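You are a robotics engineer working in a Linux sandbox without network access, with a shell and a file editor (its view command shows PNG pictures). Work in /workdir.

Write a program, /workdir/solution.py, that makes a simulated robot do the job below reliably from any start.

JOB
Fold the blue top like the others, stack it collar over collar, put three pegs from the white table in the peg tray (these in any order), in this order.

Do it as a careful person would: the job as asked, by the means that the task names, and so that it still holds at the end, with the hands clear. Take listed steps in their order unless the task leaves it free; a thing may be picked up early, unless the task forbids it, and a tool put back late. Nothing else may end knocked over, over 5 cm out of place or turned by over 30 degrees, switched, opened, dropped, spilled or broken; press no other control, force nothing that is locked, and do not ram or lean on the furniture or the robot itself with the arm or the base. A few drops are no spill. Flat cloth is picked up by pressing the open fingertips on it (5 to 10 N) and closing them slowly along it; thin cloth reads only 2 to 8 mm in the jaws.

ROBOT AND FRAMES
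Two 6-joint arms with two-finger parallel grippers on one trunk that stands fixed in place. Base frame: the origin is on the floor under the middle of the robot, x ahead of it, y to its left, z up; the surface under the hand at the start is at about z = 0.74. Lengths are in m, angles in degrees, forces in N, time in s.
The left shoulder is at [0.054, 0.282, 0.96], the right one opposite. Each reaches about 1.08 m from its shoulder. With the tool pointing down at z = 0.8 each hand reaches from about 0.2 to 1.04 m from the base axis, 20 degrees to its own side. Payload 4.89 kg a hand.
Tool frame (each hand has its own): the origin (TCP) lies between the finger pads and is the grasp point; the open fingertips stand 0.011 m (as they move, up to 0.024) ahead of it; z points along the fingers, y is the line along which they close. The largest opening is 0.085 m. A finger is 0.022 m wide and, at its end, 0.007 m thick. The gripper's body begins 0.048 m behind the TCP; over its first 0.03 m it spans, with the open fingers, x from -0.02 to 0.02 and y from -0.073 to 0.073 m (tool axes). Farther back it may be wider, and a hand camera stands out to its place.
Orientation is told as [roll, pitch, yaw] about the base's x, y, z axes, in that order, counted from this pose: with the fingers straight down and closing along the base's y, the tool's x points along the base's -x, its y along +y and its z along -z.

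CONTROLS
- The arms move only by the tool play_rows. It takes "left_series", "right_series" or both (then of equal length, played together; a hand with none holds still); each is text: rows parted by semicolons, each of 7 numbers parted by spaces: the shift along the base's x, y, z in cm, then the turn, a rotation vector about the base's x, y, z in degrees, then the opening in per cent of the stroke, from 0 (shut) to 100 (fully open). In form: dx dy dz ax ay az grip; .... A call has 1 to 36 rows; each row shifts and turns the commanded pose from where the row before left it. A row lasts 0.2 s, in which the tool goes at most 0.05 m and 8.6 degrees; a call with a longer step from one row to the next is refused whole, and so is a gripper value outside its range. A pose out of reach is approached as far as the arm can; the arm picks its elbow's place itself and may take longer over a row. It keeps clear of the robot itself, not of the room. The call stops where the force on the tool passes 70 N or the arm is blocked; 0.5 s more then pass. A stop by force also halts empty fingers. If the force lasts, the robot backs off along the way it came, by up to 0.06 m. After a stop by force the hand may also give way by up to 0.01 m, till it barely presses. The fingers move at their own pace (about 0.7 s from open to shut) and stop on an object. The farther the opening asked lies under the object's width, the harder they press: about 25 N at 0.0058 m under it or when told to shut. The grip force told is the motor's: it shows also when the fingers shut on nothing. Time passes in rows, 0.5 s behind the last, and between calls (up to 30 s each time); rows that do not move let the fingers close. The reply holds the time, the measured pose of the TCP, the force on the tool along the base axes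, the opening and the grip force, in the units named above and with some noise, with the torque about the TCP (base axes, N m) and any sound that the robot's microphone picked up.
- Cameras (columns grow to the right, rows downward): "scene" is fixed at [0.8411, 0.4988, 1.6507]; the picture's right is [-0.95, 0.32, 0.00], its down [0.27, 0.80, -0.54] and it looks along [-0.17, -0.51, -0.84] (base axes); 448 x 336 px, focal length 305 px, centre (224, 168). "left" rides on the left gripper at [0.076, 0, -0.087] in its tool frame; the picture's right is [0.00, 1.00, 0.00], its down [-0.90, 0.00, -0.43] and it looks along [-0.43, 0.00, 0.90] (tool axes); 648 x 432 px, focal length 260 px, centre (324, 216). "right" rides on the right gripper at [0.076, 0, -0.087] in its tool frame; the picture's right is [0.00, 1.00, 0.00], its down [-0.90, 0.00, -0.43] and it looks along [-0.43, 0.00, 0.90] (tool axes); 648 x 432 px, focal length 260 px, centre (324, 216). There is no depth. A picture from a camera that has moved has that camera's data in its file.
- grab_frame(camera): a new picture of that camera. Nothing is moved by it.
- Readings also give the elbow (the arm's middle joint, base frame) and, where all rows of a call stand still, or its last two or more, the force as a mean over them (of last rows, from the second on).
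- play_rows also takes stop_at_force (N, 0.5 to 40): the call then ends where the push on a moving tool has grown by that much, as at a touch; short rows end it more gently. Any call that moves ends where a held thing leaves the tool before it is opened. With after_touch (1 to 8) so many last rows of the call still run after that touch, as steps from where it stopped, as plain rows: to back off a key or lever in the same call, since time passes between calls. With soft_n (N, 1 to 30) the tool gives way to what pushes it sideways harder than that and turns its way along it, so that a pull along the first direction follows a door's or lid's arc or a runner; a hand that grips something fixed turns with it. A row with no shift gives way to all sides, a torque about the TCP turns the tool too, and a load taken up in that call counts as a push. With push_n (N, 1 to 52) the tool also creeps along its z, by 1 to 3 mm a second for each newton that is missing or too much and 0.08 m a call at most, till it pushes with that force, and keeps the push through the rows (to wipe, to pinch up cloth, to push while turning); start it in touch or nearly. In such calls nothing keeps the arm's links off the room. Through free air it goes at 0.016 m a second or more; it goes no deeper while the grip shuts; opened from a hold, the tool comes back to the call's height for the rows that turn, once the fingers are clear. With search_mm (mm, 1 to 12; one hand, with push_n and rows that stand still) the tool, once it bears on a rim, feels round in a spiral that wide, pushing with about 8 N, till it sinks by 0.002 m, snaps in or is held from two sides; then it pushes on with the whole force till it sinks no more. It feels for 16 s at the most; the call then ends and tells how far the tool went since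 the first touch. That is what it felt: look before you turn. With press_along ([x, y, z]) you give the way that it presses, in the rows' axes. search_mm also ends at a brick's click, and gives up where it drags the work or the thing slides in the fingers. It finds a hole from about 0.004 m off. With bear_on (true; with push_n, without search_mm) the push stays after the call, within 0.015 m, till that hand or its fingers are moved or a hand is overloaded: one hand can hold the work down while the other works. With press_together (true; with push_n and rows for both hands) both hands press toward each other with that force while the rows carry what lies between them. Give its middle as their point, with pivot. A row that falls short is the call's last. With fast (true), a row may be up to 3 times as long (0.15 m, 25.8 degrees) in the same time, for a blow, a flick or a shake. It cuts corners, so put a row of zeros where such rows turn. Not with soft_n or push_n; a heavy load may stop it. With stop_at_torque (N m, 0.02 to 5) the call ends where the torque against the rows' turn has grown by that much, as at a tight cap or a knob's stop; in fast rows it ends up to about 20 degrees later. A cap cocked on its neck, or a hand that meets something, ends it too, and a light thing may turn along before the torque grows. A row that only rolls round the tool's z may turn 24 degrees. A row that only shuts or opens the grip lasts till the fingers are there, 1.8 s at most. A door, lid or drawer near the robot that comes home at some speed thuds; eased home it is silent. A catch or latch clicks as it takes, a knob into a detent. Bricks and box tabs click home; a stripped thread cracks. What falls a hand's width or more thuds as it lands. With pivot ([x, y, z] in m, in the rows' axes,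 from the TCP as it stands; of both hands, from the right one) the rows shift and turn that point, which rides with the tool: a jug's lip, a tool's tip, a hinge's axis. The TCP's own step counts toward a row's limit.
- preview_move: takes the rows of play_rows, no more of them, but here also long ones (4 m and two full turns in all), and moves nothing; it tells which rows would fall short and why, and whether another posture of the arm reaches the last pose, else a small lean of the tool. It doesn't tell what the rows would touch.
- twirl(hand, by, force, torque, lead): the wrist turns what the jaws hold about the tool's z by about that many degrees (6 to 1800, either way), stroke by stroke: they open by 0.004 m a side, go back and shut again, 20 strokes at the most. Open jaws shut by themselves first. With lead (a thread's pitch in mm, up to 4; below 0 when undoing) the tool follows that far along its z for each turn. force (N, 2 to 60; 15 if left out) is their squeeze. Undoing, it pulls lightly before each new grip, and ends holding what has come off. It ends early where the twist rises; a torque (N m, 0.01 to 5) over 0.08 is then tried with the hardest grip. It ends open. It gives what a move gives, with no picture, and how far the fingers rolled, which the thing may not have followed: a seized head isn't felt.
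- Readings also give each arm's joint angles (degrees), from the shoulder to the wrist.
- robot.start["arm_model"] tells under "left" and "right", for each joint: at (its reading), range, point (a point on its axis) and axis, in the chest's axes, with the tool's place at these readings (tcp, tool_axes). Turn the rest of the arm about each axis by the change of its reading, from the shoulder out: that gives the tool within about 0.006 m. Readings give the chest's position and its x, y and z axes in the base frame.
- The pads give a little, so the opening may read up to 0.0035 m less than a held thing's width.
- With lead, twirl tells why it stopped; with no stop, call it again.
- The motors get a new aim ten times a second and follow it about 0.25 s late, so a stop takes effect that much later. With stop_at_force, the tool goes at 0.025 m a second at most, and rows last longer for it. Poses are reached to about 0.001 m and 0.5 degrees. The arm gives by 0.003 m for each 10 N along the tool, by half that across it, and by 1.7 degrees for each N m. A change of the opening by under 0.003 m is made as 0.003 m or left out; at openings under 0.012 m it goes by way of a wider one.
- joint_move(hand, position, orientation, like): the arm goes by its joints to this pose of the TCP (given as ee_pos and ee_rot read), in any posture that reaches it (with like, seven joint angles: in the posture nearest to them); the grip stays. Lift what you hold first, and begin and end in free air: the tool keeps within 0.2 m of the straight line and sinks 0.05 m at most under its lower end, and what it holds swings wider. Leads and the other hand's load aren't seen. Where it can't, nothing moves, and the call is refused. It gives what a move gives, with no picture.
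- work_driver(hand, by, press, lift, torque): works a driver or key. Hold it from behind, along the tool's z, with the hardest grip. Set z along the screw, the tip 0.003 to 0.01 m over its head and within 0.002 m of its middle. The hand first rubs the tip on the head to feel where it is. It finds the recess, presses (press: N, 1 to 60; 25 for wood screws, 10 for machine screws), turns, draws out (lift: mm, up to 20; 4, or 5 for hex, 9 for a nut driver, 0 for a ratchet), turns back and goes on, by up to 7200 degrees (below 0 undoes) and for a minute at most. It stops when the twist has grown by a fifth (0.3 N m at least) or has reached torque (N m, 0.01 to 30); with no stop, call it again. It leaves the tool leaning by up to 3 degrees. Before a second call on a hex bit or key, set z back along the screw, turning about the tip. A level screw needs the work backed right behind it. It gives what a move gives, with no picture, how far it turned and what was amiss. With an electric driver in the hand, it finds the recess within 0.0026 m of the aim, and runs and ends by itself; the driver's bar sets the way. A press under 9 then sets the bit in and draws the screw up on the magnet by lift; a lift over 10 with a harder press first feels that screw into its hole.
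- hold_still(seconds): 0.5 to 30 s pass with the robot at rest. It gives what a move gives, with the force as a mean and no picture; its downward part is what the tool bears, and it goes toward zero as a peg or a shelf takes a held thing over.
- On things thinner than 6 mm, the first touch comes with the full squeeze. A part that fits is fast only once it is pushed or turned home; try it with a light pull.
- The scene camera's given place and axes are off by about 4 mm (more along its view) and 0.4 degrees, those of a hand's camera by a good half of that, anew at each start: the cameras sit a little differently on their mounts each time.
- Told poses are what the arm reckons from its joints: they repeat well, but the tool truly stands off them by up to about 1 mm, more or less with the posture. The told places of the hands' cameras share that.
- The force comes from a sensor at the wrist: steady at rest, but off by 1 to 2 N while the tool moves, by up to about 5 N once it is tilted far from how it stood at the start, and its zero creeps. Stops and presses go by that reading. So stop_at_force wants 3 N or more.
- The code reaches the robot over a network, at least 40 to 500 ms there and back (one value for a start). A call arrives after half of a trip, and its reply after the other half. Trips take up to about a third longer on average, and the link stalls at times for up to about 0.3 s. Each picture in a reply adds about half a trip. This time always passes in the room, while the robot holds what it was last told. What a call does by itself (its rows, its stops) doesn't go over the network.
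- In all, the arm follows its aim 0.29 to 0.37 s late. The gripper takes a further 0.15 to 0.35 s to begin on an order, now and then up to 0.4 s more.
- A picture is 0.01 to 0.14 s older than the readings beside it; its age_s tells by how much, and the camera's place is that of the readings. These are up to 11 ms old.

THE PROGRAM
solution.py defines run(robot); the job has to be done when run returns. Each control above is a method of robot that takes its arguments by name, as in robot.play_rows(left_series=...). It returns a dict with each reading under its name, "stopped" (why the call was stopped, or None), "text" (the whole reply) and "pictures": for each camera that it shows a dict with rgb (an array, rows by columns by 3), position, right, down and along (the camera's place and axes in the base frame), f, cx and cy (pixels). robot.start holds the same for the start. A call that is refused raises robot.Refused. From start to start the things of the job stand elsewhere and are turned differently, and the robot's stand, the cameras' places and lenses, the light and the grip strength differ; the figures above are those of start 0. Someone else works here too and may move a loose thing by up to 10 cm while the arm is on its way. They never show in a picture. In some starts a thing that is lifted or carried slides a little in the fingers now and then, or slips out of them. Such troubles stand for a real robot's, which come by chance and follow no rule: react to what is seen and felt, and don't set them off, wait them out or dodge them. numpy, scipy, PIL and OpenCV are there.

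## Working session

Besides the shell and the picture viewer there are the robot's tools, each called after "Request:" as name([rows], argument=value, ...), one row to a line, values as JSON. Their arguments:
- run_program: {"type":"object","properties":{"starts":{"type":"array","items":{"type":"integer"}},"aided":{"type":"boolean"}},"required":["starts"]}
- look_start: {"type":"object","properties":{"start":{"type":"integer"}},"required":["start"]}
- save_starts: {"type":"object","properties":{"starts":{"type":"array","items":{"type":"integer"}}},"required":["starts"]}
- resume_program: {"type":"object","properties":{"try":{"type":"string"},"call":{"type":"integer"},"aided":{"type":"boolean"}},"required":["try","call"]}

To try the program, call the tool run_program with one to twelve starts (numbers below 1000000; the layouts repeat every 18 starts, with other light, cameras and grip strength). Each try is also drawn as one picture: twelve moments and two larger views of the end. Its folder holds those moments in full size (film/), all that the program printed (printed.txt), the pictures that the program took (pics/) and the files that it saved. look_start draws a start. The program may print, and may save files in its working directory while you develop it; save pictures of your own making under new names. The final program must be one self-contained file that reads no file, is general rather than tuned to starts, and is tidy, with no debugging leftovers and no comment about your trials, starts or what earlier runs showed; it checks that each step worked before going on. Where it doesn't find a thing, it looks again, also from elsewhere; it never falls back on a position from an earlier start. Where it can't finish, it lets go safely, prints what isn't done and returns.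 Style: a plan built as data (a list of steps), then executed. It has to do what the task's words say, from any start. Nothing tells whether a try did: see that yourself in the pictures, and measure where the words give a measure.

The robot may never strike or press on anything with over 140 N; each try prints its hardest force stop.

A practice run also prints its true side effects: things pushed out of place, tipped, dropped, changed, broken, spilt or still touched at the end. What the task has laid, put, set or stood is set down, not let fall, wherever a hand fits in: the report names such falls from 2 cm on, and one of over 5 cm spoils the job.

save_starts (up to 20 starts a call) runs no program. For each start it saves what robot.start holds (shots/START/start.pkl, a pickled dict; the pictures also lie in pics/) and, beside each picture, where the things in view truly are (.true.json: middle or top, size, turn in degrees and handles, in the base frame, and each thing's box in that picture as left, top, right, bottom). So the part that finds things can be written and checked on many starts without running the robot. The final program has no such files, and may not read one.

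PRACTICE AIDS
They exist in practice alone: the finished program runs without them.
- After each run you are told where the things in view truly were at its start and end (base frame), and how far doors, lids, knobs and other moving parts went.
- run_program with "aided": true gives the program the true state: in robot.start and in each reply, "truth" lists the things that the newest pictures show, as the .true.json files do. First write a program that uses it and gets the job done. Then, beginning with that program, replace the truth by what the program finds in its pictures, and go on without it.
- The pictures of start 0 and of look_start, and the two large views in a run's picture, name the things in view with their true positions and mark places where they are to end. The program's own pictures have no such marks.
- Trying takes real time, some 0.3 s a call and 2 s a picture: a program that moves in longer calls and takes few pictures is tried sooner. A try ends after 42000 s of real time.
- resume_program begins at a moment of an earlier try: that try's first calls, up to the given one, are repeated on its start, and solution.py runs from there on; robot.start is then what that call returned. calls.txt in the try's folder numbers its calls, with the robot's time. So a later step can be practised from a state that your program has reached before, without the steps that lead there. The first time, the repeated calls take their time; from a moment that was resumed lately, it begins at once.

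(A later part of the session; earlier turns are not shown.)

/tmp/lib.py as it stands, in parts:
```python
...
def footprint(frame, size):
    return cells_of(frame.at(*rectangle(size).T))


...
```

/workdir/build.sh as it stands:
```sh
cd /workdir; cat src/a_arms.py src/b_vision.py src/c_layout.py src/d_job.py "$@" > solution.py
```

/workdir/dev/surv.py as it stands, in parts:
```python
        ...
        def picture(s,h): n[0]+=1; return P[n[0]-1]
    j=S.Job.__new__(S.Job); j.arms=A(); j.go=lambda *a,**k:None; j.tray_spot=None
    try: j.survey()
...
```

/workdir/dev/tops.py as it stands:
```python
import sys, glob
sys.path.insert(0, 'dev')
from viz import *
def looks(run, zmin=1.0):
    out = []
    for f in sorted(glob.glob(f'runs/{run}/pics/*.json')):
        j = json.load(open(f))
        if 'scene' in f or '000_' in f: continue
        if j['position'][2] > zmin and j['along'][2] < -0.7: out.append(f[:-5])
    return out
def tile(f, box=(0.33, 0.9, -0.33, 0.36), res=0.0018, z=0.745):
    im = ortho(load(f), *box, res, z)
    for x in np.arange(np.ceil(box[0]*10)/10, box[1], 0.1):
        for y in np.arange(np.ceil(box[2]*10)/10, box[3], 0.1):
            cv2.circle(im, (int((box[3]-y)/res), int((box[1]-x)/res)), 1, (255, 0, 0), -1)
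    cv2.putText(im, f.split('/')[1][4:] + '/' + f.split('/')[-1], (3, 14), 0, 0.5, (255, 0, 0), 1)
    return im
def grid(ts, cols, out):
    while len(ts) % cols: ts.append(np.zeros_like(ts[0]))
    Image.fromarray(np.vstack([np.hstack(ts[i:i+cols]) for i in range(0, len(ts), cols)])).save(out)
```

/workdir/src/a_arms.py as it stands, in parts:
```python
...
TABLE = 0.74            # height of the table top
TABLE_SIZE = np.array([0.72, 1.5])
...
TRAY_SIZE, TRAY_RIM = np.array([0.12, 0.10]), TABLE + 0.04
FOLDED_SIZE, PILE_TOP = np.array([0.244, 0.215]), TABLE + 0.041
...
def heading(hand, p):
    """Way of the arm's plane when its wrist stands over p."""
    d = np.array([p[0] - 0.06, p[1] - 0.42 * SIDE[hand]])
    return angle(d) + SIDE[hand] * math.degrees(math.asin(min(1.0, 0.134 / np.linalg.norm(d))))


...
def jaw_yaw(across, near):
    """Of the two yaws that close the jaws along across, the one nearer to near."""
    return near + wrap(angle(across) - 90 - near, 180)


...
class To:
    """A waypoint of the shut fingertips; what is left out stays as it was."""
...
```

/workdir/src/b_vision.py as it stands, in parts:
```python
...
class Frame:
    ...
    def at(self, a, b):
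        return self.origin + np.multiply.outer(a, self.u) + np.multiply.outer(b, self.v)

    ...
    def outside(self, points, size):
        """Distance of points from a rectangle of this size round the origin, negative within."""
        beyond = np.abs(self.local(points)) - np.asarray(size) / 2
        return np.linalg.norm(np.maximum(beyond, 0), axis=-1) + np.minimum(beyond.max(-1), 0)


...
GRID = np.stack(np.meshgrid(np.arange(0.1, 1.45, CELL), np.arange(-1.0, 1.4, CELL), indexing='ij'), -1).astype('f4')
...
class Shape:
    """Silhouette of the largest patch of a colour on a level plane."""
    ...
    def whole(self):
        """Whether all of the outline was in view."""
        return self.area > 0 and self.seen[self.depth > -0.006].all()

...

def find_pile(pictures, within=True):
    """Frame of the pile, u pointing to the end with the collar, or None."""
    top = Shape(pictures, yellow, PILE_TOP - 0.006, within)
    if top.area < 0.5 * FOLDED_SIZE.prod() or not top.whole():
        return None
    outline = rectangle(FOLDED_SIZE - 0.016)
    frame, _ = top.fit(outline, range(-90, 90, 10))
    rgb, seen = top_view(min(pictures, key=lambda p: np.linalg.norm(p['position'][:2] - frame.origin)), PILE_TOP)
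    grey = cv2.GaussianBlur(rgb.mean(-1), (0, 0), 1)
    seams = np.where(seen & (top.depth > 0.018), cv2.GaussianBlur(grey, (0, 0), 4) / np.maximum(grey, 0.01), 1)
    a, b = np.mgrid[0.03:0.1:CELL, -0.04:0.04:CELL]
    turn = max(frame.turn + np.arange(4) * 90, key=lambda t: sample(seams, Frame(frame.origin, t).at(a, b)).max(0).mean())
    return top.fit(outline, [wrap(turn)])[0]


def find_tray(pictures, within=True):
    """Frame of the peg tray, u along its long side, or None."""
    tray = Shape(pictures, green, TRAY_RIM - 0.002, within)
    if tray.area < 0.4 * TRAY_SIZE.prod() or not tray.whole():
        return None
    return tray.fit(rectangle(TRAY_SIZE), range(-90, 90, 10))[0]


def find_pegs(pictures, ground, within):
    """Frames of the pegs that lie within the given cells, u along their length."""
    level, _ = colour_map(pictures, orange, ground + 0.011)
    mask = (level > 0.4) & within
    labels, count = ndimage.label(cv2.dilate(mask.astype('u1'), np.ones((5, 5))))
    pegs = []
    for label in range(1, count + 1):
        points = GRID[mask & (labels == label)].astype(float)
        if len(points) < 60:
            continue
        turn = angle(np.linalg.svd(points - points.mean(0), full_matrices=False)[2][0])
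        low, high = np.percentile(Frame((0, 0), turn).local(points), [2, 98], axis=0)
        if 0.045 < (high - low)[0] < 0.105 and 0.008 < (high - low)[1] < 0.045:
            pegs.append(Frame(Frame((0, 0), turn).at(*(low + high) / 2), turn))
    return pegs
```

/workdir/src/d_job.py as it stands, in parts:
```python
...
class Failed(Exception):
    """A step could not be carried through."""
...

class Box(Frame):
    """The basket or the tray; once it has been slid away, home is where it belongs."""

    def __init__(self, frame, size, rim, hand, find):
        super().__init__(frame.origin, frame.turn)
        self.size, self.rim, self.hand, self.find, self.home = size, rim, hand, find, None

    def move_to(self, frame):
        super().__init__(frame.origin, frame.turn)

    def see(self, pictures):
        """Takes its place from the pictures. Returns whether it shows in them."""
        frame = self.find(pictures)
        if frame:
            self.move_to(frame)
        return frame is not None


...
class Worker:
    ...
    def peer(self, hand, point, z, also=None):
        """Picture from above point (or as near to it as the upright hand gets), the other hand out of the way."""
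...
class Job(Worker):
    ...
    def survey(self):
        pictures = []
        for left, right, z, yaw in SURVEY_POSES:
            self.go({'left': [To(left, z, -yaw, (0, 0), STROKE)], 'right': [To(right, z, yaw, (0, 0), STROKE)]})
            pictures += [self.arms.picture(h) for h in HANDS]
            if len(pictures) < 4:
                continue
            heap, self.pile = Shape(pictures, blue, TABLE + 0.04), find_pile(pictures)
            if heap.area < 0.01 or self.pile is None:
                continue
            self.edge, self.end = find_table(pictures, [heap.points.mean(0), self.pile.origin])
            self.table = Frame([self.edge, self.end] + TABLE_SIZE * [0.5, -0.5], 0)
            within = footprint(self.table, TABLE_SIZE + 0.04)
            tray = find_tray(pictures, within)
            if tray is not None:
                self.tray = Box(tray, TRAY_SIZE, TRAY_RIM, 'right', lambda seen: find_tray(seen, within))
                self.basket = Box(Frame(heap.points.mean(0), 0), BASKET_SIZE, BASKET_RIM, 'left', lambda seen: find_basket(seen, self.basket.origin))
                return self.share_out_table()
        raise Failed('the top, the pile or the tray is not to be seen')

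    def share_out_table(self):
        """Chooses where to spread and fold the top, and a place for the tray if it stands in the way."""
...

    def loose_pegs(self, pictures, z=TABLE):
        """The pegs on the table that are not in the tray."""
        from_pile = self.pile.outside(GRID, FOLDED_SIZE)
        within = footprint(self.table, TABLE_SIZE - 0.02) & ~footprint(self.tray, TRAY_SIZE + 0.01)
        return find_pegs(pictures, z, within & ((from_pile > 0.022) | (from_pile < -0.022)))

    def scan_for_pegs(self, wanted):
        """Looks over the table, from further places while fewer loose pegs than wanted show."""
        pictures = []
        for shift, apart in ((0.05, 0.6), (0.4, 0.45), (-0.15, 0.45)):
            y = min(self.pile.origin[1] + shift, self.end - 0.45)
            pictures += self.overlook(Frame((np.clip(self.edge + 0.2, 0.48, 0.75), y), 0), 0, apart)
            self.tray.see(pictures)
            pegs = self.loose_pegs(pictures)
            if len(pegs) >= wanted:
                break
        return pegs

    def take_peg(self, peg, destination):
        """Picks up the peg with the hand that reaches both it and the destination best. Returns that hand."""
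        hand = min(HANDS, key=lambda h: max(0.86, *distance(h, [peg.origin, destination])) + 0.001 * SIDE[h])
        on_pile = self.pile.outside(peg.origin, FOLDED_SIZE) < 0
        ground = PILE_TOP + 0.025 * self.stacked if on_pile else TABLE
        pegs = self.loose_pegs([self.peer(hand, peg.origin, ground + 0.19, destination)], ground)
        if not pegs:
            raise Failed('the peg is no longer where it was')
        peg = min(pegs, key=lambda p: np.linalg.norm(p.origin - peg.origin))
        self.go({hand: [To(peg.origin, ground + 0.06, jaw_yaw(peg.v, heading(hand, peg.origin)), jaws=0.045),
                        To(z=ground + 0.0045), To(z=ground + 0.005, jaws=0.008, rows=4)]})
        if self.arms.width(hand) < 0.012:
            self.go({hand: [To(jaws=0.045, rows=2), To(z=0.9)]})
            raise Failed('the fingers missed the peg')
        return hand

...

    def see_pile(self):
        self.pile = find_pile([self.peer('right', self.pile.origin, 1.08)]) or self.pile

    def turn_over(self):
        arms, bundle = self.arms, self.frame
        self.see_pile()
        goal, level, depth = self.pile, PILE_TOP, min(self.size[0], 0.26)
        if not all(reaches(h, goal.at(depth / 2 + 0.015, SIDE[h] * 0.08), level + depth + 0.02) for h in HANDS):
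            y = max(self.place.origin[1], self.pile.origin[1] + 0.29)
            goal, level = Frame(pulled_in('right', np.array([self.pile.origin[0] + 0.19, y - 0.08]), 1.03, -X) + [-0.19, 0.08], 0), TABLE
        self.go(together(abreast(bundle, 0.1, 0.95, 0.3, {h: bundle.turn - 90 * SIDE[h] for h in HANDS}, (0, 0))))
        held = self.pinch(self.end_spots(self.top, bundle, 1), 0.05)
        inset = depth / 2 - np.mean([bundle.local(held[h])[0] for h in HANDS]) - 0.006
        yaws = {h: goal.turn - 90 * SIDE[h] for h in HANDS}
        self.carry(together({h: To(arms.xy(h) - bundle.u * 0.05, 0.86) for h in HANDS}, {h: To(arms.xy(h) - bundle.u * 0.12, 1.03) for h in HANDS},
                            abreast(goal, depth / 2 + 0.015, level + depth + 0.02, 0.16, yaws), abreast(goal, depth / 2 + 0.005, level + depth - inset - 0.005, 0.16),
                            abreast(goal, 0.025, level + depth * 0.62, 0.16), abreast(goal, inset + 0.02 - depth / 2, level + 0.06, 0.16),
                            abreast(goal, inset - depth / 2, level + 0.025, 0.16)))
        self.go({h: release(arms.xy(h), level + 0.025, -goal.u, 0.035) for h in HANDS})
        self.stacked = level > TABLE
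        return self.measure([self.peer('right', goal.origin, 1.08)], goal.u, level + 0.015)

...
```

```bash
cd /workdir; python3 - <<'E'
p='src/b_vision.py'; s=open(p).read()
def rep(a,b,n=1):
    global s
    assert s.count(a)>=1,(a,s.count(a)); s=s.replace(a,b)
rep("def find_pile(pictures, within=True):","def find_pile(pictures, rough=False):")
rep('''    top = Shape(pictures, yellow, PILE_TOP - 0.006, within)
    if top.area < 0.5 * FOLDED_SIZE.prod() or not top.whole():''','''    top = Shape(pictures, yellow, PILE_TOP - 0.006)
    if top.area < 0.4 * FOLDED_SIZE.prod() or not (rough or top.whole()):''')
rep("def find_tray(pictures, within=True):","def find_tray(pictures, within, rough=False):")
rep("    if tray.area < 0.4 * TRAY_SIZE.prod() or not tray.whole():","    if tray.area < 0.25 * TRAY_SIZE.prod() or not (rough or tray.whole()):")
rep("def find_pegs(pictures, ground, within):","def find_pegs(pictures, ground, within, least=0.4):")
rep("    mask = (level > 0.4) & within\n","    mask = (level > least) & within\n")
open(p,'w').write(s)
p='src/d_job.py'; s=open(p).read()
def between(a,b,new):
    global s
    i=s.index(a); j=s.index(b,i); s=s[:i]+new+s[j:]
rep("Shape(pictures, blue, TABLE + 0.04), find_pile(pictures)","Shape(pictures, blue, TABLE + 0.04), find_pile(pictures, rough=True)")
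rep("            tray = find_tray(pictures, within)\n","            tray = find_tray(pictures, within, rough=True)\n")
rep("                return self.share_out_table()\n","""                self.see_pile()
                if not self.tray.see(pictures):
                    self.tray.see([self.peer('right', tray.origin, 1.0)])
                return self.share_out_table()
""")
between("    def loose_pegs","    def scan_for_pegs",'''    def loose_pegs(self, pictures):
        """The pegs that are not in the tray, each with the height of what it lies on."""
        from_pile, top = self.pile.outside(GRID, FOLDED_SIZE), PILE_TOP + 0.02 * self.stacked
        on_table = footprint(self.table, TABLE_SIZE - 0.02) & ~footprint(self.tray, TRAY_SIZE + 0.01) & (from_pile > 0.015)
        return ([Peg(peg, TABLE) for peg in find_pegs(pictures, TABLE, on_table)]
                + [Peg(peg, top) for peg in find_pegs(pictures, top, from_pile < -0.022, least=0.7)])

''')
rep('''        on_pile = self.pile.outside(peg.origin, FOLDED_SIZE) < 0
        ground = PILE_TOP + 0.025 * self.stacked if on_pile else TABLE
        pegs = self.loose_pegs([self.peer(hand, peg.origin, ground + 0.19, destination)], ground)
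''','''        pegs = self.loose_pegs([self.peer(hand, peg.origin, peg.ground + 0.19, destination)])
''')
rep('''To(peg.origin, ground + 0.06, jaw_yaw(peg.v, heading(hand, peg.origin)), jaws=0.045),
                        To(z=ground + 0.0045), To(z=ground + 0.005, jaws=0.008, rows=4)]})''','''To(peg.origin, peg.ground + 0.06, jaw_yaw(peg.v, heading(hand, peg.origin)), jaws=0.045),
                        To(z=peg.ground + 0.0045), To(z=peg.ground + 0.005, jaws=0.008, rows=4)]})''')
rep('''class Box(Frame):''','''class Peg(Frame):
    """A peg and the height of what it lies on."""

    def __init__(self, frame, ground):
        super().__init__(frame.origin, frame.turn)
        self.ground = ground


class Box(Frame):''')
between("    def see_pile","    def turn_over",'''    def see_pile(self):
        for z, aside in ((1.08, 0.0), (1.2, 0.1), (1.2, -0.1)):
            pile = find_pile([self.peer('right', self.pile.at(0, aside), z)])
            if pile:
                self.pile = pile
                return
        raise Failed('the pile is not wholly in view')

''')
open(p,'w').write(s)
p='dev/surv.py'; s=open(p).read()
rep("j.tray_spot=None","j.tray_spot=None; j.stacked=False; j.see_pile=lambda:None; j.peer=lambda *a:P[-1]")
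open(p,'w').write(s)
E
sh build.sh dev/harness.py; python3 dev/surv.py 0 1 4 5 6 7 10 11 13 14 15 16 17 | cut -c1-200
```

```text
0 4 edge [0.598, 0.686] pile ([0.873, -0.495], -1.3) tray ([0.787, -0.216], 37.7) place ([0.6, -0.005], 0.0) line ([0.628, 0.0], 0.0) [ 0.66600001 -0.352     ] 3
1 4 edge [0.348, 0.738] pile ([0.713, -0.381], -21.2) tray ([0.448, -0.46], 56.3) place ([0.39, -0.021], 0.0) line ([0.378, 0.0], 0.0) None 3
4 4 edge [0.3, 1.138] pile ([0.64, 0.026], -1.6) tray ([0.501, -0.196], -33.0) place ([0.32, 0.426], -10.0) line ([0.35, 0.354], 0.0) None 3
5 4 edge [0.548, 0.84] pile ([0.935, -0.205], 1.1) tray ([0.737, -0.549], -32.2) place ([0.55, 0.115], 0.0) line ([0.578, 0.12], 0.0) None 3
6 4 edge [0.194, 1.09] pile ([0.488, 0.031], 2.2) tray ([0.367, -0.28], -66.7) place ([0.33, 0.471], -15.0) line ([0.35, 0.426], 0.0) None 3
7 4 edge [0.198, 1.1] pile ([0.515, -0.088], -8.2) tray ([0.353, -0.337], 14.9) place ([0.35, 0.362], -20.0) line ([0.35, 0.324], 0.0) None 3
10 4 edge [0.248, 1.09] pile ([0.583, 0.046], -17.7) tray ([0.334, -0.181], 85.6) place ([0.33, 0.476], -15.0) line ([0.35, 0.406], 0.0) None 3
11 4 edge [0.594, 0.786] pile ([0.877, -0.299], 1.8) tray ([0.722, -0.511], -49.5) place ([0.6, 0.101], -5.0) line ([0.624, 0.03], 0.0) None 3
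13 4 edge [0.35, 1.144] pile ([0.684, 0.005], -19.2) tray ([0.519, -0.231], -65.4) place ([0.38, 0.425], -15.0) line ([0.38, 0.366], 0.0) None 3
14 4 edge [0.644, 0.836] pile ([0.968, -0.25], 7.2) tray ([0.734, -0.479], 15.2) place ([0.59, 0.08], 0.0) line ([0.674, 0.09], 0.0) None 3
15 4 edge [0.302, 1.194] pile ([0.621, 0.031], -2.2) tray ([0.444, -0.194], -43.4) place ([0.32, 0.421], -10.0) line ([0.35, 0.36], 0.0) None 3
16 4 edge [0.406, 0.9] pile ([0.738, -0.259], 6.5) tray ([0.777, -0.463], 10.6) place ([0.41, 0.101], 0.0) line ([0.436, 0.08], 0.0) None 3
17 4 edge [0.546, 0.84] pile ([0.937, -0.198], -10.7) tray ([0.723, -0.503], 15.5) place ([0.55, 0.142], 0.0) line ([0.576, 0.15], 0.0) None 3
```

View /tmp/a.png

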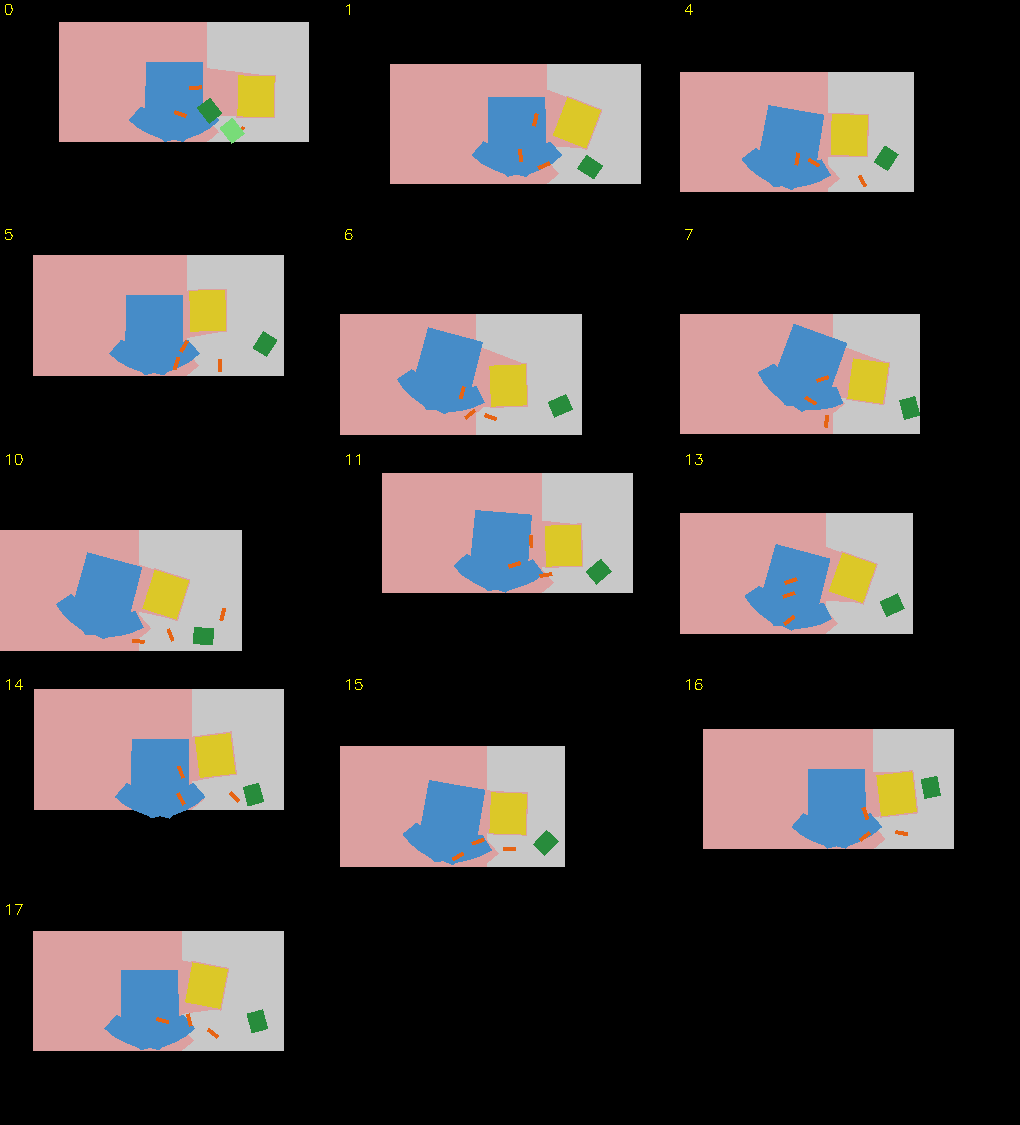

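```bash
cd /workdir; sh build.sh dev/harness.py dev/fake.py; python3 dev/m2.py 0 2>&1 | sed 's/np.float64//g; s/array//g; s/  */ /g' | cut -c1-200
```

```text
 half_H BAD call 73 {'ikleft': (25, ([1.065, 0.077, 0.78 ]), None, 0.825), 'ikright': (25, ([ 1.061, -0.067, 0.78 ]), None, 0.824)}
0 t 344 pics 52
 LAYOUT 0 edge [0.6, 0.69] pile ([0.88, -0.52], -0.0) tray ([0.789, -0.216], 38.3) place ([0.61, 0.0], 0.0) line ([0.63, 0.0], 0.0) spot [ 0.67799997 -0.34999999]
```

Request:
run_program(starts=[0,2,3,5,6,7,9,10,11,13,14,16])

```text
start 0: the program ran to its end; ended at 453 s after 183 calls; force stops 0; side effects: none; picture: runs/013_start0/film.png
truly, at the start (base frame, m): blue pyjama top middle [0.898, 0.334, 0.771], its own corners (two of the hem, then the upper outer ends) [[0.822, 0.246, 0.746], [0.936, 0.314, 0.746], [0.906, 0.325, 0.75], [0.801, 0.316, 0.745]], the middle of its top edge [0.928, 0.396, 0.748], 22% lying open; peg middle [0.658, -0.399, 0.748], turned -128.0 degrees; pot top [0.789, -0.216, 0.744], turned 38.0 degrees; peg middle [0.926, -0.133, 0.748], turned -178.0 degrees; peg middle [0.768, -0.041, 0.748], turned -19.0 degrees; peg tray middle [0.789, -0.216, 0.76], turned 38.0 degrees; wash basket middle [0.898, 0.334, 0.767], turned -14.0 degrees
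truly, at the end (base frame, m): blue pyjama top middle [0.908, 0.328, 0.767], its own corners (two of the hem, then the upper outer ends) [[0.832, 0.234, 0.746], [0.944, 0.303, 0.746], [0.916, 0.321, 0.748], [0.805, 0.305, 0.745]], the middle of its top edge [0.934, 0.397, 0.748], 23% lying open; peg middle [0.836, -0.224, 0.752], turned -144.0 degrees; pot top [0.812, -0.241, 0.744], turned 36.0 degrees; peg middle [0.789, -0.261, 0.752], turned -140.0 degrees; peg middle [0.811, -0.242, 0.752], turned -142.0 degrees

start 2: the program ran to its end; ended at 243 s after 91 calls; force stops 2, the hardest at 70 N; side effects: none; picture: runs/013_start2/film.png
truly, at the start (base frame, m): blue pyjama top middle [0.521, 0.725, 0.771], its own corners (two of the hem, then the upper outer ends) [[0.494, 0.612, 0.746], [0.565, 0.725, 0.746], [0.533, 0.721, 0.75], [0.444, 0.664, 0.745]], the middle of its top edge [0.519, 0.794, 0.748], 22% lying open; peg middle [0.259, -0.065, 0.748], turned 15.0 degrees; pot top [0.54, -0.272, 0.744], turned 23.0 degrees; peg middle [0.279, 0.137, 0.748], turned -161.0 degrees; peg middle [0.394, 0.375, 0.748], turned 95.0 degrees; folded pyjama top middle [0.553, 0.031, 0.771], turned -85.0 degrees; folded pyjama top middle [0.555, 0.026, 0.75], turned -87.0 degrees; wash basket middle [0.522, 0.725, 0.767], turned 13.0 degrees; peg tray middle [0.54, -0.272, 0.76], turned 23.0 degrees
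truly, at the end (base frame, m): blue pyjama top middle [0.523, 0.725, 0.77], its own corners (two of the hem, then the upper outer ends) [[0.495, 0.611, 0.746], [0.566, 0.724, 0.746], [0.535, 0.721, 0.75], [0.445, 0.663, 0.745]], the middle of its top edge [0.521, 0.794, 0.748], 22% lying open; peg middle [0.515, -0.283, 0.752], turned 23.0 degrees; pot top [0.54, -0.272, 0.744], turned 23.0 degrees; peg middle [0.56, -0.259, 0.752], turned -157.0 degrees; peg middle [0.537, -0.273, 0.752], turned 23.0 degrees; peg tray middle [0.54, -0.272, 0.76], turned 23.0 degrees; folded pyjama top middle [0.553, 0.031, 0.771], turned -85.0 degrees

start 3: the program ran to its end; ended at 225 s after 98 calls; force stops 0; side effects: none; picture: runs/013_start3/film.png
truly, at the start (base frame, m): blue pyjama top middle [0.483, 0.48, 0.771], its own corners (two of the hem, then the upper outer ends) [[0.413, 0.386, 0.746], [0.523, 0.462, 0.746], [0.492, 0.471, 0.75], [0.387, 0.455, 0.745]], the middle of its top edge [0.509, 0.543, 0.748], 21% lying open; peg middle [0.358, 0.174, 0.748], turned 46.0 degrees; pot top [0.333, -0.322, 0.744], turned 81.0 degrees; peg middle [0.501, 0.058, 0.748], turned -64.0 degrees; peg middle [0.328, -0.486, 0.748], turned 47.0 degrees; folded pyjama top middle [0.569, -0.218, 0.771], turned -77.0 degrees; folded pyjama top middle [0.572, -0.219, 0.75], turned -80.0 degrees; wash basket middle [0.483, 0.479, 0.767], turned -10.0 degrees; peg tray middle [0.333, -0.322, 0.76], turned 81.0 degrees
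truly, at the end (base frame, m): blue pyjama top middle [0.484, 0.482, 0.77], its own corners (two of the hem, then the upper outer ends) [[0.414, 0.388, 0.746], [0.523, 0.464, 0.746], [0.493, 0.474, 0.75], [0.388, 0.456, 0.745]], the middle of its top edge [0.509, 0.546, 0.748], 22% lying open; peg middle [0.337, -0.292, 0.752], turned 84.0 degrees; pot top [0.333, -0.322, 0.744], turned 81.0 degrees; peg middle [0.33, -0.321, 0.752], turned -100.0 degrees; peg middle [0.327, -0.35, 0.752], turned 78.0 degrees; folded pyjama top middle [0.569, -0.218, 0.771], turned -77.0 degrees; folded pyjama top middle [0.572, -0.219, 0.75], turned -80.0 degrees; peg tray middle [0.333, -0.322, 0.76], turned 81.0 degrees; wash basket middle [0.484, 0.481, 0.767], turned -10.0 degrees

start 5: the program ran to its end; ended at 349 s after 139 calls; force stops 1, the hardest at 70 N; side effects: none; picture: runs/013_start5/film.png
truly, at the start (base frame, m): blue pyjama top middle [0.743, 0.411, 0.771], its own corners (two of the hem, then the upper outer ends) [[0.686, 0.309, 0.746], [0.785, 0.398, 0.746], [0.753, 0.403, 0.75], [0.652, 0.373, 0.745]], the middle of its top edge [0.761, 0.477, 0.748], 22% lying open; peg middle [0.617, -0.015, 0.748], turned -107.0 degrees; pot top [0.752, -0.551, 0.744], turned -118.0 degrees; peg middle [0.607, -0.279, 0.748], turned -89.0 degrees; peg middle [0.721, -0.06, 0.748], turned -121.0 degrees; wash basket middle [0.743, 0.41, 0.767], turned -3.0 degrees; peg tray middle [0.752, -0.551, 0.76], turned -118.0 degrees; folded pyjama top middle [0.948, -0.205, 0.771], turned -88.0 degrees
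truly, at the end (base frame, m): blue pyjama top middle [0.743, 0.41, 0.77], its own corners (two of the hem, then the upper outer ends) [[0.686, 0.307, 0.746], [0.785, 0.397, 0.746], [0.753, 0.403, 0.75], [0.651, 0.371, 0.745]], the middle of its top edge [0.76, 0.477, 0.748], 22% lying open; peg middle [0.733, -0.571, 0.752], turned -119.0 degrees; pot top [0.752, -0.551, 0.744], turned -118.0 degrees; peg middle [0.767, -0.522, 0.752], turned -122.0 degrees; peg middle [0.752, -0.547, 0.752], turned -119.0 degrees

start 6: the program ran to its end; ended at 223 s after 98 calls; force stops 2, the hardest at 70 N; side effects: none; picture: runs/013_start6/film.png
truly, at the start (base frame, m): blue pyjama top middle [0.552, 0.636, 0.771], its own corners (two of the hem, then the upper outer ends) [[0.5, 0.531, 0.746], [0.594, 0.626, 0.746], [0.562, 0.629, 0.75], [0.462, 0.593, 0.745]], the middle of its top edge [0.565, 0.703, 0.748], 21% lying open; peg middle [0.449, 0.308, 0.748], turned 75.0 degrees; pot top [0.37, -0.282, 0.744], turned 114.0 degrees; peg middle [0.303, 0.14, 0.748], turned 165.0 degrees; peg middle [0.32, 0.259, 0.748], turned 38.0 degrees; folded pyjama top middle [0.495, 0.033, 0.771], turned -86.0 degrees; folded pyjama top middle [0.495, 0.027, 0.75], turned -89.0 degrees; wash basket middle [0.552, 0.635, 0.767], turned 1.0 degrees
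truly, at the end (base frame, m): blue pyjama top middle [0.552, 0.633, 0.77], its own corners (two of the hem, then the upper outer ends) [[0.499, 0.528, 0.746], [0.594, 0.622, 0.746], [0.562, 0.626, 0.75], [0.462, 0.59, 0.745]], the middle of its top edge [0.565, 0.7, 0.748], 22% lying open; peg middle [0.379, -0.304, 0.752], turned 112.0 degrees; pot top [0.37, -0.282, 0.744], turned 114.0 degrees; peg middle [0.358, -0.253, 0.752], turned 112.0 degrees; peg middle [0.367, -0.28, 0.752], turned 113.0 degrees; peg tray middle [0.37, -0.282, 0.76], turned 114.0 degrees; folded pyjama top middle [0.495, 0.033, 0.771], turned -86.0 degrees; folded pyjama top middle [0.495, 0.027, 0.75], turned -89.0 degrees

start 7: the program ran to its end; ended at 395 s after 155 calls; force stops 1, the hardest at 70 N; side effects: none; picture: runs/013_start7/film.png
truly, at the start (base frame, m): blue pyjama top middle [0.502, 0.694, 0.771], its own corners (two of the hem, then the upper outer ends) [[0.426, 0.605, 0.746], [0.541, 0.673, 0.746], [0.511, 0.684, 0.75], [0.405, 0.674, 0.745]], the middle of its top edge [0.531, 0.755, 0.748], 21% lying open; peg middle [0.527, 0.183, 0.748], turned 17.0 degrees; pot top [0.35, -0.341, 0.744], turned -165.0 degrees; peg middle [0.272, 0.159, 0.748], turned 85.0 degrees; peg middle [0.394, 0.252, 0.748], turned -29.0 degrees; folded pyjama top middle [0.516, -0.089, 0.771], turned -98.0 degrees; folded pyjama top middle [0.513, -0.104, 0.75], turned -101.0 degrees; wash basket middle [0.502, 0.693, 0.767], turned -14.0 degrees
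truly, at the end (base frame, m): blue pyjama top middle [0.5, 0.694, 0.77], its own corners (two of the hem, then the upper outer ends) [[0.424, 0.604, 0.746], [0.538, 0.674, 0.746], [0.508, 0.685, 0.75], [0.402, 0.674, 0.745]], the middle of its top edge [0.528, 0.756, 0.748], 22% lying open; peg middle [0.322, -0.349, 0.752], turned 12.0 degrees; pot top [0.35, -0.341, 0.744], turned -165.0 degrees; peg middle [0.379, -0.333, 0.752], turned -167.0 degrees; peg middle [0.352, -0.345, 0.752], turned 15.0 degrees; peg tray middle [0.35, -0.341, 0.76], turned -165.0 degrees; folded pyjama top middle [0.516, -0.089, 0.771], turned -98.0 degrees; folded pyjama top middle [0.513, -0.104, 0.75], turned -101.0 degrees

start 9: the program ran to its end; ended at 284 s after 105 calls; force stops 2, the hardest at 70 N; side effects: none; picture: runs/013_start9/film.png
truly, at the start (base frame, m): blue pyjama top middle [0.712, 0.567, 0.771], its own corners (two of the hem, then the upper outer ends) [[0.661, 0.462, 0.746], [0.754, 0.557, 0.746], [0.722, 0.56, 0.75], [0.623, 0.524, 0.745]], the middle of its top edge [0.725, 0.634, 0.748], 21% lying open; peg middle [0.705, 0.059, 0.748], turned 73.0 degrees; pot top [0.609, -0.334, 0.744], turned -36.0 degrees; peg middle [0.564, 0.212, 0.748], turned 22.0 degrees; peg middle [0.457, 0.118, 0.748], turned -88.0 degrees; folded pyjama top middle [0.57, -0.097, 0.771], turned -95.0 degrees; folded pyjama top middle [0.567, -0.109, 0.75], turned -97.0 degrees; peg tray middle [0.609, -0.334, 0.76], turned -36.0 degrees
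truly, at the end (base frame, m): blue pyjama top middle [0.711, 0.564, 0.77], its own corners (two of the hem, then the upper outer ends) [[0.659, 0.459, 0.746], [0.753, 0.554, 0.746], [0.721, 0.558, 0.75], [0.621, 0.521, 0.745]], the middle of its top edge [0.724, 0.632, 0.748], 21% lying open; peg middle [0.632, -0.355, 0.752], turned -32.0 degrees; pot top [0.609, -0.334, 0.744], turned -36.0 degrees; peg middle [0.606, -0.339, 0.752], turned 143.0 degrees; peg middle [0.582, -0.32, 0.752], turned 147.0 degrees; peg tray middle [0.609, -0.334, 0.76], turned -36.0 degrees; folded pyjama top middle [0.57, -0.097, 0.771], turned -95.0 degrees; folded pyjama top middle [0.567, -0.109, 0.75], turned -97.0 degrees

start 10: the program ran to its end; ended at 215 s after 91 calls; force stops 2, the hardest at 70 N; side effects: none; picture: runs/013_start10/film.png
truly, at the start (base frame, m): blue pyjama top middle [0.546, 0.681, 0.771], its own corners (two of the hem, then the upper outer ends) [[0.54, 0.564, 0.746], [0.588, 0.688, 0.746], [0.558, 0.678, 0.75], [0.481, 0.606, 0.745]], the middle of its top edge [0.531, 0.747, 0.748], 21% lying open; peg middle [0.464, -0.298, 0.748], turned -100.0 degrees; pot top [0.333, -0.184, 0.744], turned -94.0 degrees; peg middle [0.302, 0.211, 0.748], turned 176.0 degrees; peg middle [0.339, 0.018, 0.748], turned -69.0 degrees; folded pyjama top middle [0.588, 0.047, 0.771], turned -107.0 degrees; folded pyjama top middle [0.584, 0.039, 0.75], turned -110.0 degrees; peg tray middle [0.333, -0.184, 0.76], turned -94.0 degrees; wash basket middle [0.546, 0.68, 0.767], turned 24.0 degrees
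truly, at the end (base frame, m): blue pyjama top middle [0.547, 0.685, 0.77], its own corners (two of the hem, then the upper outer ends) [[0.54, 0.567, 0.746], [0.59, 0.691, 0.746], [0.559, 0.682, 0.75], [0.481, 0.61, 0.745]], the middle of its top edge [0.533, 0.752, 0.748], 22% lying open; peg middle [0.326, -0.211, 0.752], turned 84.0 degrees; pot top [0.333, -0.184, 0.744], turned -94.0 degrees; peg middle [0.331, -0.151, 0.752], turned -95.0 degrees; peg middle [0.328, -0.181, 0.752], turned -94.0 degrees; peg tray middle [0.333, -0.184, 0.76], turned -94.0 degrees; folded pyjama top middle [0.588, 0.047, 0.771], turned -107.0 degrees

start 11: the program ran to its end; ended at 36 s after 26 calls; force stops 0; side effects: none; picture: runs/013_start11/film.png
truly, at the start (base frame, m): blue pyjama top middle [0.814, 0.394, 0.771], its own corners (two of the hem, then the upper outer ends) [[0.741, 0.303, 0.746], [0.853, 0.376, 0.746], [0.823, 0.385, 0.75], [0.718, 0.372, 0.745]], the middle of its top edge [0.841, 0.457, 0.748], 21% lying open; peg middle [0.908, -0.103, 0.748], turned 92.0 degrees; pot top [0.74, -0.529, 0.744], turned -50.0 degrees; peg middle [0.703, -0.193, 0.748], turned -171.0 degrees; peg middle [0.765, -0.001, 0.748], turned -163.0 degrees; wash basket middle [0.814, 0.394, 0.767], turned -12.0 degrees; peg tray middle [0.74, -0.529, 0.76], turned -50.0 degrees; folded pyjama top middle [0.887, -0.299, 0.771], turned -89.0 degrees; folded pyjama top middle [0.885, -0.307, 0.75], turned -91.0 degrees
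truly, at the end (base frame, m): blue pyjama top middle [0.814, 0.394, 0.771], its own corners (two of the hem, then the upper outer ends) [[0.741, 0.303, 0.746], [0.853, 0.376, 0.746], [0.823, 0.385, 0.75], [0.718, 0.372, 0.745]], the middle of its top edge [0.841, 0.457, 0.748], 21% lying open; peg middle [0.908, -0.103, 0.748], turned 92.0 degrees; pot top [0.74, -0.529, 0.744], turned -50.0 degrees; peg middle [0.703, -0.193, 0.748], turned -171.0 degrees; peg middle [0.765, -0.001, 0.748], turned -163.0 degrees; wash basket middle [0.814, 0.394, 0.767], turned -12.0 degrees

start 13: the program ran to its end; ended at 407 s after 150 calls; force stops 0; side effects: none; picture: runs/013_start13/film.png
truly, at the start (base frame, m): blue pyjama top middle [0.669, 0.686, 0.771], its own corners (two of the hem, then the upper outer ends) [[0.658, 0.57, 0.746], [0.712, 0.692, 0.746], [0.681, 0.684, 0.75], [0.601, 0.614, 0.745]], the middle of its top edge [0.657, 0.754, 0.748], 21% lying open; peg middle [0.43, 0.381, 0.748], turned 39.0 degrees; pot top [0.521, -0.231, 0.744], turned -65.0 degrees; peg middle [0.666, 0.375, 0.748], turned 20.0 degrees; peg middle [0.582, 0.387, 0.748], turned 20.0 degrees; wash basket middle [0.669, 0.686, 0.767], turned 22.0 degrees; folded pyjama top middle [0.692, 0.007, 0.771], turned -107.0 degrees; folded pyjama top middle [0.687, -0.002, 0.75], turned -109.0 degrees; peg tray middle [0.521, -0.231, 0.76], turned -65.0 degrees
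truly, at the end (base frame, m): blue pyjama top middle [0.689, 0.655, 0.766], its own corners (two of the hem, then the upper outer ends) [[0.661, 0.549, 0.747], [0.732, 0.647, 0.746], [0.694, 0.65, 0.746], [0.605, 0.587, 0.745]], the middle of its top edge [0.673, 0.731, 0.748], 24% lying open; peg middle [0.523, -0.223, 0.752], turned 115.0 degrees; pot top [0.521, -0.23, 0.744], turned -65.0 degrees; peg middle [0.503, -0.199, 0.752], turned -67.0 degrees; peg middle [0.537, -0.25, 0.752], turned 114.0 degrees; peg tray middle [0.521, -0.23, 0.76], turned -65.0 degrees

start 14: the program ran to its end; ended at 470 s after 180 calls; force stops 0; side effects: none; picture: runs/013_start14/film.png
truly, at the start (base frame, m): blue pyjama top middle [0.98, 0.384, 0.771], its own corners (two of the hem, then the upper outer ends) [[0.901, 0.298, 0.746], [1.017, 0.363, 0.746], [0.988, 0.375, 0.75], [0.882, 0.368, 0.745]], the middle of its top edge [1.011, 0.445, 0.748], 21% lying open; peg middle [0.713, -0.041, 0.748], turned 119.0 degrees; pot top [0.739, -0.497, 0.744], turned -74.0 degrees; peg middle [0.872, -0.043, 0.748], turned -69.0 degrees; peg middle [0.717, -0.367, 0.748], turned 134.0 degrees; peg tray middle [0.739, -0.497, 0.76], turned -74.0 degrees; folded pyjama top middle [0.972, -0.248, 0.771], turned -82.0 degrees; folded pyjama top middle [0.975, -0.251, 0.75], turned -85.0 degrees
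truly, at the end (base frame, m): blue pyjama top middle [0.937, 0.361, 0.769], its own corners (two of the hem, then the upper outer ends) [[0.996, 0.265, 0.746], [0.977, 0.354, 0.75], [0.924, 0.355, 0.747], [0.932, 0.295, 0.745]], the middle of its top edge [0.885, 0.42, 0.748], 20% lying open; peg middle [0.737, -0.501, 0.752], turned 104.0 degrees; pot top [0.739, -0.497, 0.744], turned -74.0 degrees; peg middle [0.73, -0.471, 0.752], turned -76.0 degrees; peg middle [0.747, -0.53, 0.752], turned 101.0 degrees

start 16: the program ran to its end; ended at 351 s after 141 calls; force stops 1, the hardest at 70 N; side effects: none; picture: runs/013_start16/film.png
truly, at the start (base frame, m): blue pyjama top middle [0.612, 0.435, 0.771], its own corners (two of the hem, then the upper outer ends) [[0.577, 0.324, 0.746], [0.655, 0.432, 0.746], [0.623, 0.43, 0.75], [0.53, 0.379, 0.745]], the middle of its top edge [0.615, 0.503, 0.748], 21% lying open; peg middle [0.618, -0.074, 0.748], turned -71.0 degrees; pot top [0.782, -0.466, 0.744], turned 14.0 degrees; peg middle [0.482, -0.07, 0.748], turned -141.0 degrees; peg middle [0.501, -0.29, 0.748], turned -12.0 degrees; folded pyjama top middle [0.744, -0.254, 0.771], turned -83.0 degrees; folded pyjama top middle [0.747, -0.258, 0.75], turned -85.0 degrees; peg tray middle [0.782, -0.466, 0.76], turned 14.0 degrees; wash basket middle [0.612, 0.435, 0.767], turned 9.0 degrees
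truly, at the end (base frame, m): blue pyjama top middle [0.619, 0.407, 0.766], its own corners (two of the hem, then the upper outer ends) [[0.576, 0.303, 0.747], [0.659, 0.396, 0.746], [0.622, 0.404, 0.746], [0.524, 0.352, 0.745]], the middle of its top edge [0.613, 0.486, 0.748], 24% lying open; peg middle [0.755, -0.473, 0.752], turned -165.0 degrees; pot top [0.782, -0.466, 0.744], turned 14.0 degrees; peg middle [0.808, -0.458, 0.752], turned -167.0 degrees; peg middle [0.78, -0.461, 0.752], turned -167.0 degrees; wash basket middle [0.61, 0.434, 0.767], turned 9.0 degrees; folded pyjama top middle [0.744, -0.254, 0.771], turned -83.0 degrees; folded pyjama top middle [0.747, -0.258, 0.75], turned -85.0 degrees
```

```bash
cd /workdir; cat > dev/sumlog.sh <<'E'
for d in $(ls -d runs/$1_start* | sort -V); do echo "== $d $(grep -o 'wall=[0-9]*' $d/log.txt | tail -1) $(grep LAYOUT $d/log.txt | cut -c1-${3:-170})"; awk '/^STEP/{s=$2} /STOP/{print "  ",s,$0} /^FAILED/{print} /Trace/{print}' $d/log.txt | sed 's/F\[[^]]*\]//g; s/wall=[0-9]*//; s/\.0,/,/g; s/  */ /g' | grep -v '^FAILED.*\(Stopped\|stopped\|row\)' | cut -c1-${2:-330}; done
E
sh dev/sumlog.sh 013 300 60
```

```text
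== runs/013_start0 wall=1556 LAYOUT 0 edge [0.598, 0.686] pile ([0.877, -0.502], -3.6) tr
 park_pegs mv t=47.5 | r [0.74, -0.195, 0.828, 72, 0, -0.0] w0.0084 STOP stopped in row 4 (right hand): the held thing left the tool; the commanded pose is now the measured one
 park_pegs mv t=51.7 | r [0.74, -0.195, 0.78, 72, 0, -0.0] w0.0084 STOP stopped in row 2 (right hand): the force on the tool changed by as much as was asked; the commanded pose now lies on the row's line, as far along as the tool got
FAILED park_pegs the fingers missed the peg
 half_H mv t=319.3 | l [1.068, 0.077, 0.759, -40, 31, -25.0] w0.0364 | r [1.068, -0.077, 0.762, 40, 31, 25.0] w0.0356 STOP the left hand fell short
FAILED half_H the left hand fell short
 turn_over mv t=335.4 | l [1.069, 0.072, 0.78, -50, 31, -30.0] w0.0500 | r [1.069, -0.075, 0.78, 50, 31, 31.0] w0.0496 STOP the left hand fell short
FAILED turn_over the left hand fell short
== runs/013_start2 wall=968 LAYOUT 2 edge [0.198, 1.09] pile ([0.551, 0.029], 4.0) tray 
 take_opposite_corner mv t=101.2 | l [0.441, 0.447, 0.74, 79, -0, -0.0] w0.0000 STOP stopped in row 30 (left hand): the force on the tool passed its limit at 70 N (the readings are from after the stop); the commanded pose is now the measured one
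 take_opposite_corner mv t=103.0 | l [0.467, 0.488, 0.74, 79, -0, -0.0] w0.0000 | r [0.526, 0.18, 0.927, -35, -0, -0.0] w0.0000 STOP stopped in row 4 (left hand): the force on the tool passed its limit at 70 N (the readings are from after the stop); the commanded pose is now the measured one
FAILED take_sleeves the left hand lost its hold
FAILED lay_by_sleeves the left hand lost its hold
Trace Traceback (most recent call last):
Trace Traceback (most recent call last):
Trace Traceback (most recent call last):
Trace Traceback (most recent call last):
Trace Traceback (most recent call last):
Trace Traceback (most recent call last):
Trace Traceback (most recent call last):
 fill_tray mv t=230.6 | r [0.537, -0.272, 0.76, -67, 0, 0.0] w0.0194 STOP stopped in row 1 (right hand): the force on the tool changed by as much as was asked; the commanded pose now lies on the row's line, as far along as the tool got
== runs/013_start3 wall=870 LAYOUT 3 edge [0.244, 0.938] pile ([0.565, -0.219], 11.1) tr
 lay_by_sleeves mv t=137.3 | l [0.329, 0.399, 0.758, 0, -0, -0.0] w0.0179 | r [0.319, -0.075, 0.759, -0, 0, -0.0] w0.0179 STOP the left hand fell short
FAILED lay_by_sleeves the left hand fell short
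Trace Traceback (most recent call last):
Trace Traceback (most recent call last):
Trace Traceback (most recent call last):
Trace Traceback (most recent call last):
Trace Traceback (most recent call last):
Trace Traceback (most recent call last):
Trace Traceback (most recent call last):
== runs/013_start5 wall=1328 LAYOUT 5 edge [0.546, 0.84] pile ([0.944, -0.205], 0.2) tray
 fold_sleeves mv t=170.6 | l [0.679, 0.375, 0.755, 2, -0, -0.0] w0.0376 | r [0.681, -0.148, 0.754, -2, -0, -0.0] w0.0385 STOP stopped in row 16 (left hand): the force on the tool passed its limit at 70 N (the readings are from after the stop); the commanded pose is now the measured one
 half_H mv t=237.9 | l [1.018, 0.188, 0.752, -70, 9, -25.0] w0.0363 | r [1.021, 0.039, 0.762, 40, 29, 24.0] w0.0363 STOP the left hand fell short
FAILED half_H the left hand fell short
 turn_over mv t=253.6 | l [1.012, 0.186, 0.77, -80, 7, -29.0] w0.0504 | r [1.016, 0.04, 0.777, 60, 24, 35.0] w0.0504 STOP the left hand fell short
FAILED turn_over the left hand fell short
== runs/013_start6 wall=965 LAYOUT 6 edge [0.198, 1.09] pile ([0.489, 0.029], 2.0) tray 
 take_opposite_corner mv t=110.5 | l [0.443, 0.446, 0.74, 79, -0, 0.0] w0.0000 STOP stopped in row 30 (left hand): the force on the tool passed its limit at 70 N (the readings are from after the stop); the commanded pose is now the measured one
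 take_opposite_corner mv t=112.0 | l [0.498, 0.539, 0.74, 79, -0, -0.0] w0.0000 | r [0.546, 0.217, 0.891, -35, -0, -0.0] w0.0000 STOP stopped in row 5 (left hand): the force on the tool passed its limit at 70 N (the readings are from after the stop); the commanded pose is now the measured one
 take_opposite_corner mv t=113.1 | l [0.488, 0.523, 0.74, 79, -0, -0.0] w0.0000 | r [0.545, 0.214, 0.891, -35, -0, -0.0] w0.0000 STOP stopped in row 1 (left hand): the force on the tool changed by as much as was asked; the commanded pose now lies on the row's line, as far along as the tool got
FAILED take_sleeves the left hand lost its hold
FAILED lay_by_sleeves the left hand lost its hold
Trace Traceback (most recent call last):
Trace Traceback (most recent call last):
Trace Traceback (most recent call last):
Trace Traceback (most recent call last):
Trace Traceback (most recent call last):
Trace Traceback (most recent call last):
Trace Traceback (most recent call last):
 fill_tray mv t=213.2 | r [0.366, -0.28, 0.76, 23, 0, -0.0] w0.0188 STOP stopped in row 1 (right hand): the force on the tool changed by as much as was asked; the commanded pose now lies on the row's line, as far along as the tool got
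== runs/013_start7 wall=1455 LAYOUT 7 edge [0.198, 1.098] pile ([0.514, -0.088], -9.6) tr
 fold_sleeves mv t=182.0 | l [0.562, 0.576, 0.755, -18, 0, 0.0] w0.0376 | r [0.385, 0.084, 0.758, -22, -0, -0.0] w0.0376 STOP stopped in row 16 (left hand): the force on the tool passed its limit at 70 N (the readings are from after the stop); the commanded pose is now the measured one
 fill_tray mv t=337.6 | r [0.586, -0.295, 0.748, 60, 0, -0.0] w0.0184 STOP stopped in row 14 (right hand): the held thing left the tool; the commanded pose is now the measured one
== runs/013_start9 wall=1080 LAYOUT 9 edge [0.35, 1.04] pile ([0.567, -0.101], -6.1) tray
 take_opposite_corner mv t=143.4 | l [0.489, 0.415, 0.74, 79, -0, -0.0] w0.0000 STOP stopped in row 32 (left hand): the force on the tool passed its limit at 70 N (the readings are from after the stop); the commanded pose is now the measured one
 take_opposite_corner mv t=145.3 | l [0.514, 0.433, 0.74, 79, -0, -0.0] w0.0000 | r [0.565, 0.127, 0.917, -35, -0, 0.0] w0.0000 STOP stopped in row 4 (left hand): the force on the tool passed its limit at 70 N (the readings are from after the stop); the commanded pose is now the measured one
FAILED take_sleeves the left hand lost its hold
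FAILED lay_by_sleeves the left hand lost its hold
Trace Traceback (most recent call last):
Trace Traceback (most recent call last):
Trace Traceback (most recent call last):
Trace Traceback (most recent call last):
Trace Traceback (most recent call last):
Trace Traceback (most recent call last):
Trace Traceback (most recent call last):
== runs/013_start10 wall=906 LAYOUT 10 edge [0.248, 1.09] pile ([0.584, 0.048], -18.2) tr
 take_opposite_corner mv t=96.6 | l [0.44, 0.448, 0.74, 79, -0, -0.0] w0.0000 STOP stopped in row 30 (left hand): the force on the tool passed its limit at 70 N (the readings are from after the stop); the commanded pose is now the measured one
 take_opposite_corner mv t=98.5 | l [0.502, 0.538, 0.74, 79, -0, -0.0] w0.0000 | r [0.563, 0.231, 0.861, -35, -0, -0.0] w0.0000 STOP stopped in row 5 (left hand): the force on the tool passed its limit at 70 N (the readings are from after the stop); the commanded pose is now the measured one
 take_opposite_corner mv t=99.3 | l [0.503, 0.538, 0.74, 79, -0, -0.0] w0.0000 | r [0.563, 0.23, 0.862, -35, -0, -0.0] w0.0000 STOP stopped in row 1 (left hand): the force on the tool changed by as much as was asked; the commanded pose now lies on the row's line, as far along as the tool got
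FAILED take_sleeves the left hand lost its hold
FAILED lay_by_sleeves the left hand lost its hold
Trace Traceback (most recent call last):
Trace Traceback (most recent call last):
Trace Traceback (most recent call last):
Trace Traceback (most recent call last):
Trace Traceback (most recent call last):
Trace Traceback (most recent call last):
Trace Traceback (most recent call last):
== runs/013_start11 wall=113 
FAILED survey the pile is not wholly in view
FAILED survey the pile is not wholly in view
== runs/013_start13 wall=1486 LAYOUT 13 edge [0.352, 1.144] pile ([0.688, 0.008], -17.2) t
== runs/013_start14 wall=2576 LAYOUT 14 edge [0.644, 0.836] pile ([0.97, -0.254], 7.1) tra
FAILED make_room the thing does not slide to its place
 half_H mv t=332.8 | l [1.06, 0.146, 0.755, -50, 22, -26.0] w0.0356 | r [1.061, -0.001, 0.783, 30, 41, 21.0] w0.0360 STOP the left hand fell short
FAILED half_H the left hand fell short
 half_H mv t=335.4 | l [1.06, 0.146, 0.748, -50, 34, -5.0] w0.0000 | r [1.06, -0.002, 0.783, 30, 44, 12.0] w0.0000 STOP the right hand fell short
 turn_over mv t=347.9 | l [1.057, 0.149, 0.782, -60, 22, -29.0] w0.0505 | r [1.061, -0.001, 0.789, 40, 38, 27.0] w0.0502 STOP the left hand fell short
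FAILED turn_over the left hand fell short
 turn_over mv t=351.7 | l [1.057, 0.148, 0.765, -60, 32, -4.0] w0.0000 | r [1.058, -0.001, 0.779, 40, 44, 12.0] w0.0000 STOP the left hand fell short
== runs/013_start16 wall=1366 LAYOUT 16 edge [0.4, 0.9] pile ([0.741, -0.258], 6.0) tray (
 fold_sleeves mv t=166.0 | l [0.538, 0.351, 0.74, 2, -0, 1.0] w0.0000 | r [0.541, -0.143, 0.741, -2, 0, -0.0] w0.0000 STOP stopped in row 22 (left hand): the force on the tool passed its limit at 70 N (the readings are from after the stop); the commanded pose is now the measured one
 fill_tray mv t=339.3 | r [0.781, -0.463, 0.761, -76, -0, -0.0] w0.0188 STOP stopped in row 1 (right hand): the force on the tool changed by as much as was asked; the commanded pose now lies on the row's line, as far along as the tool got
```

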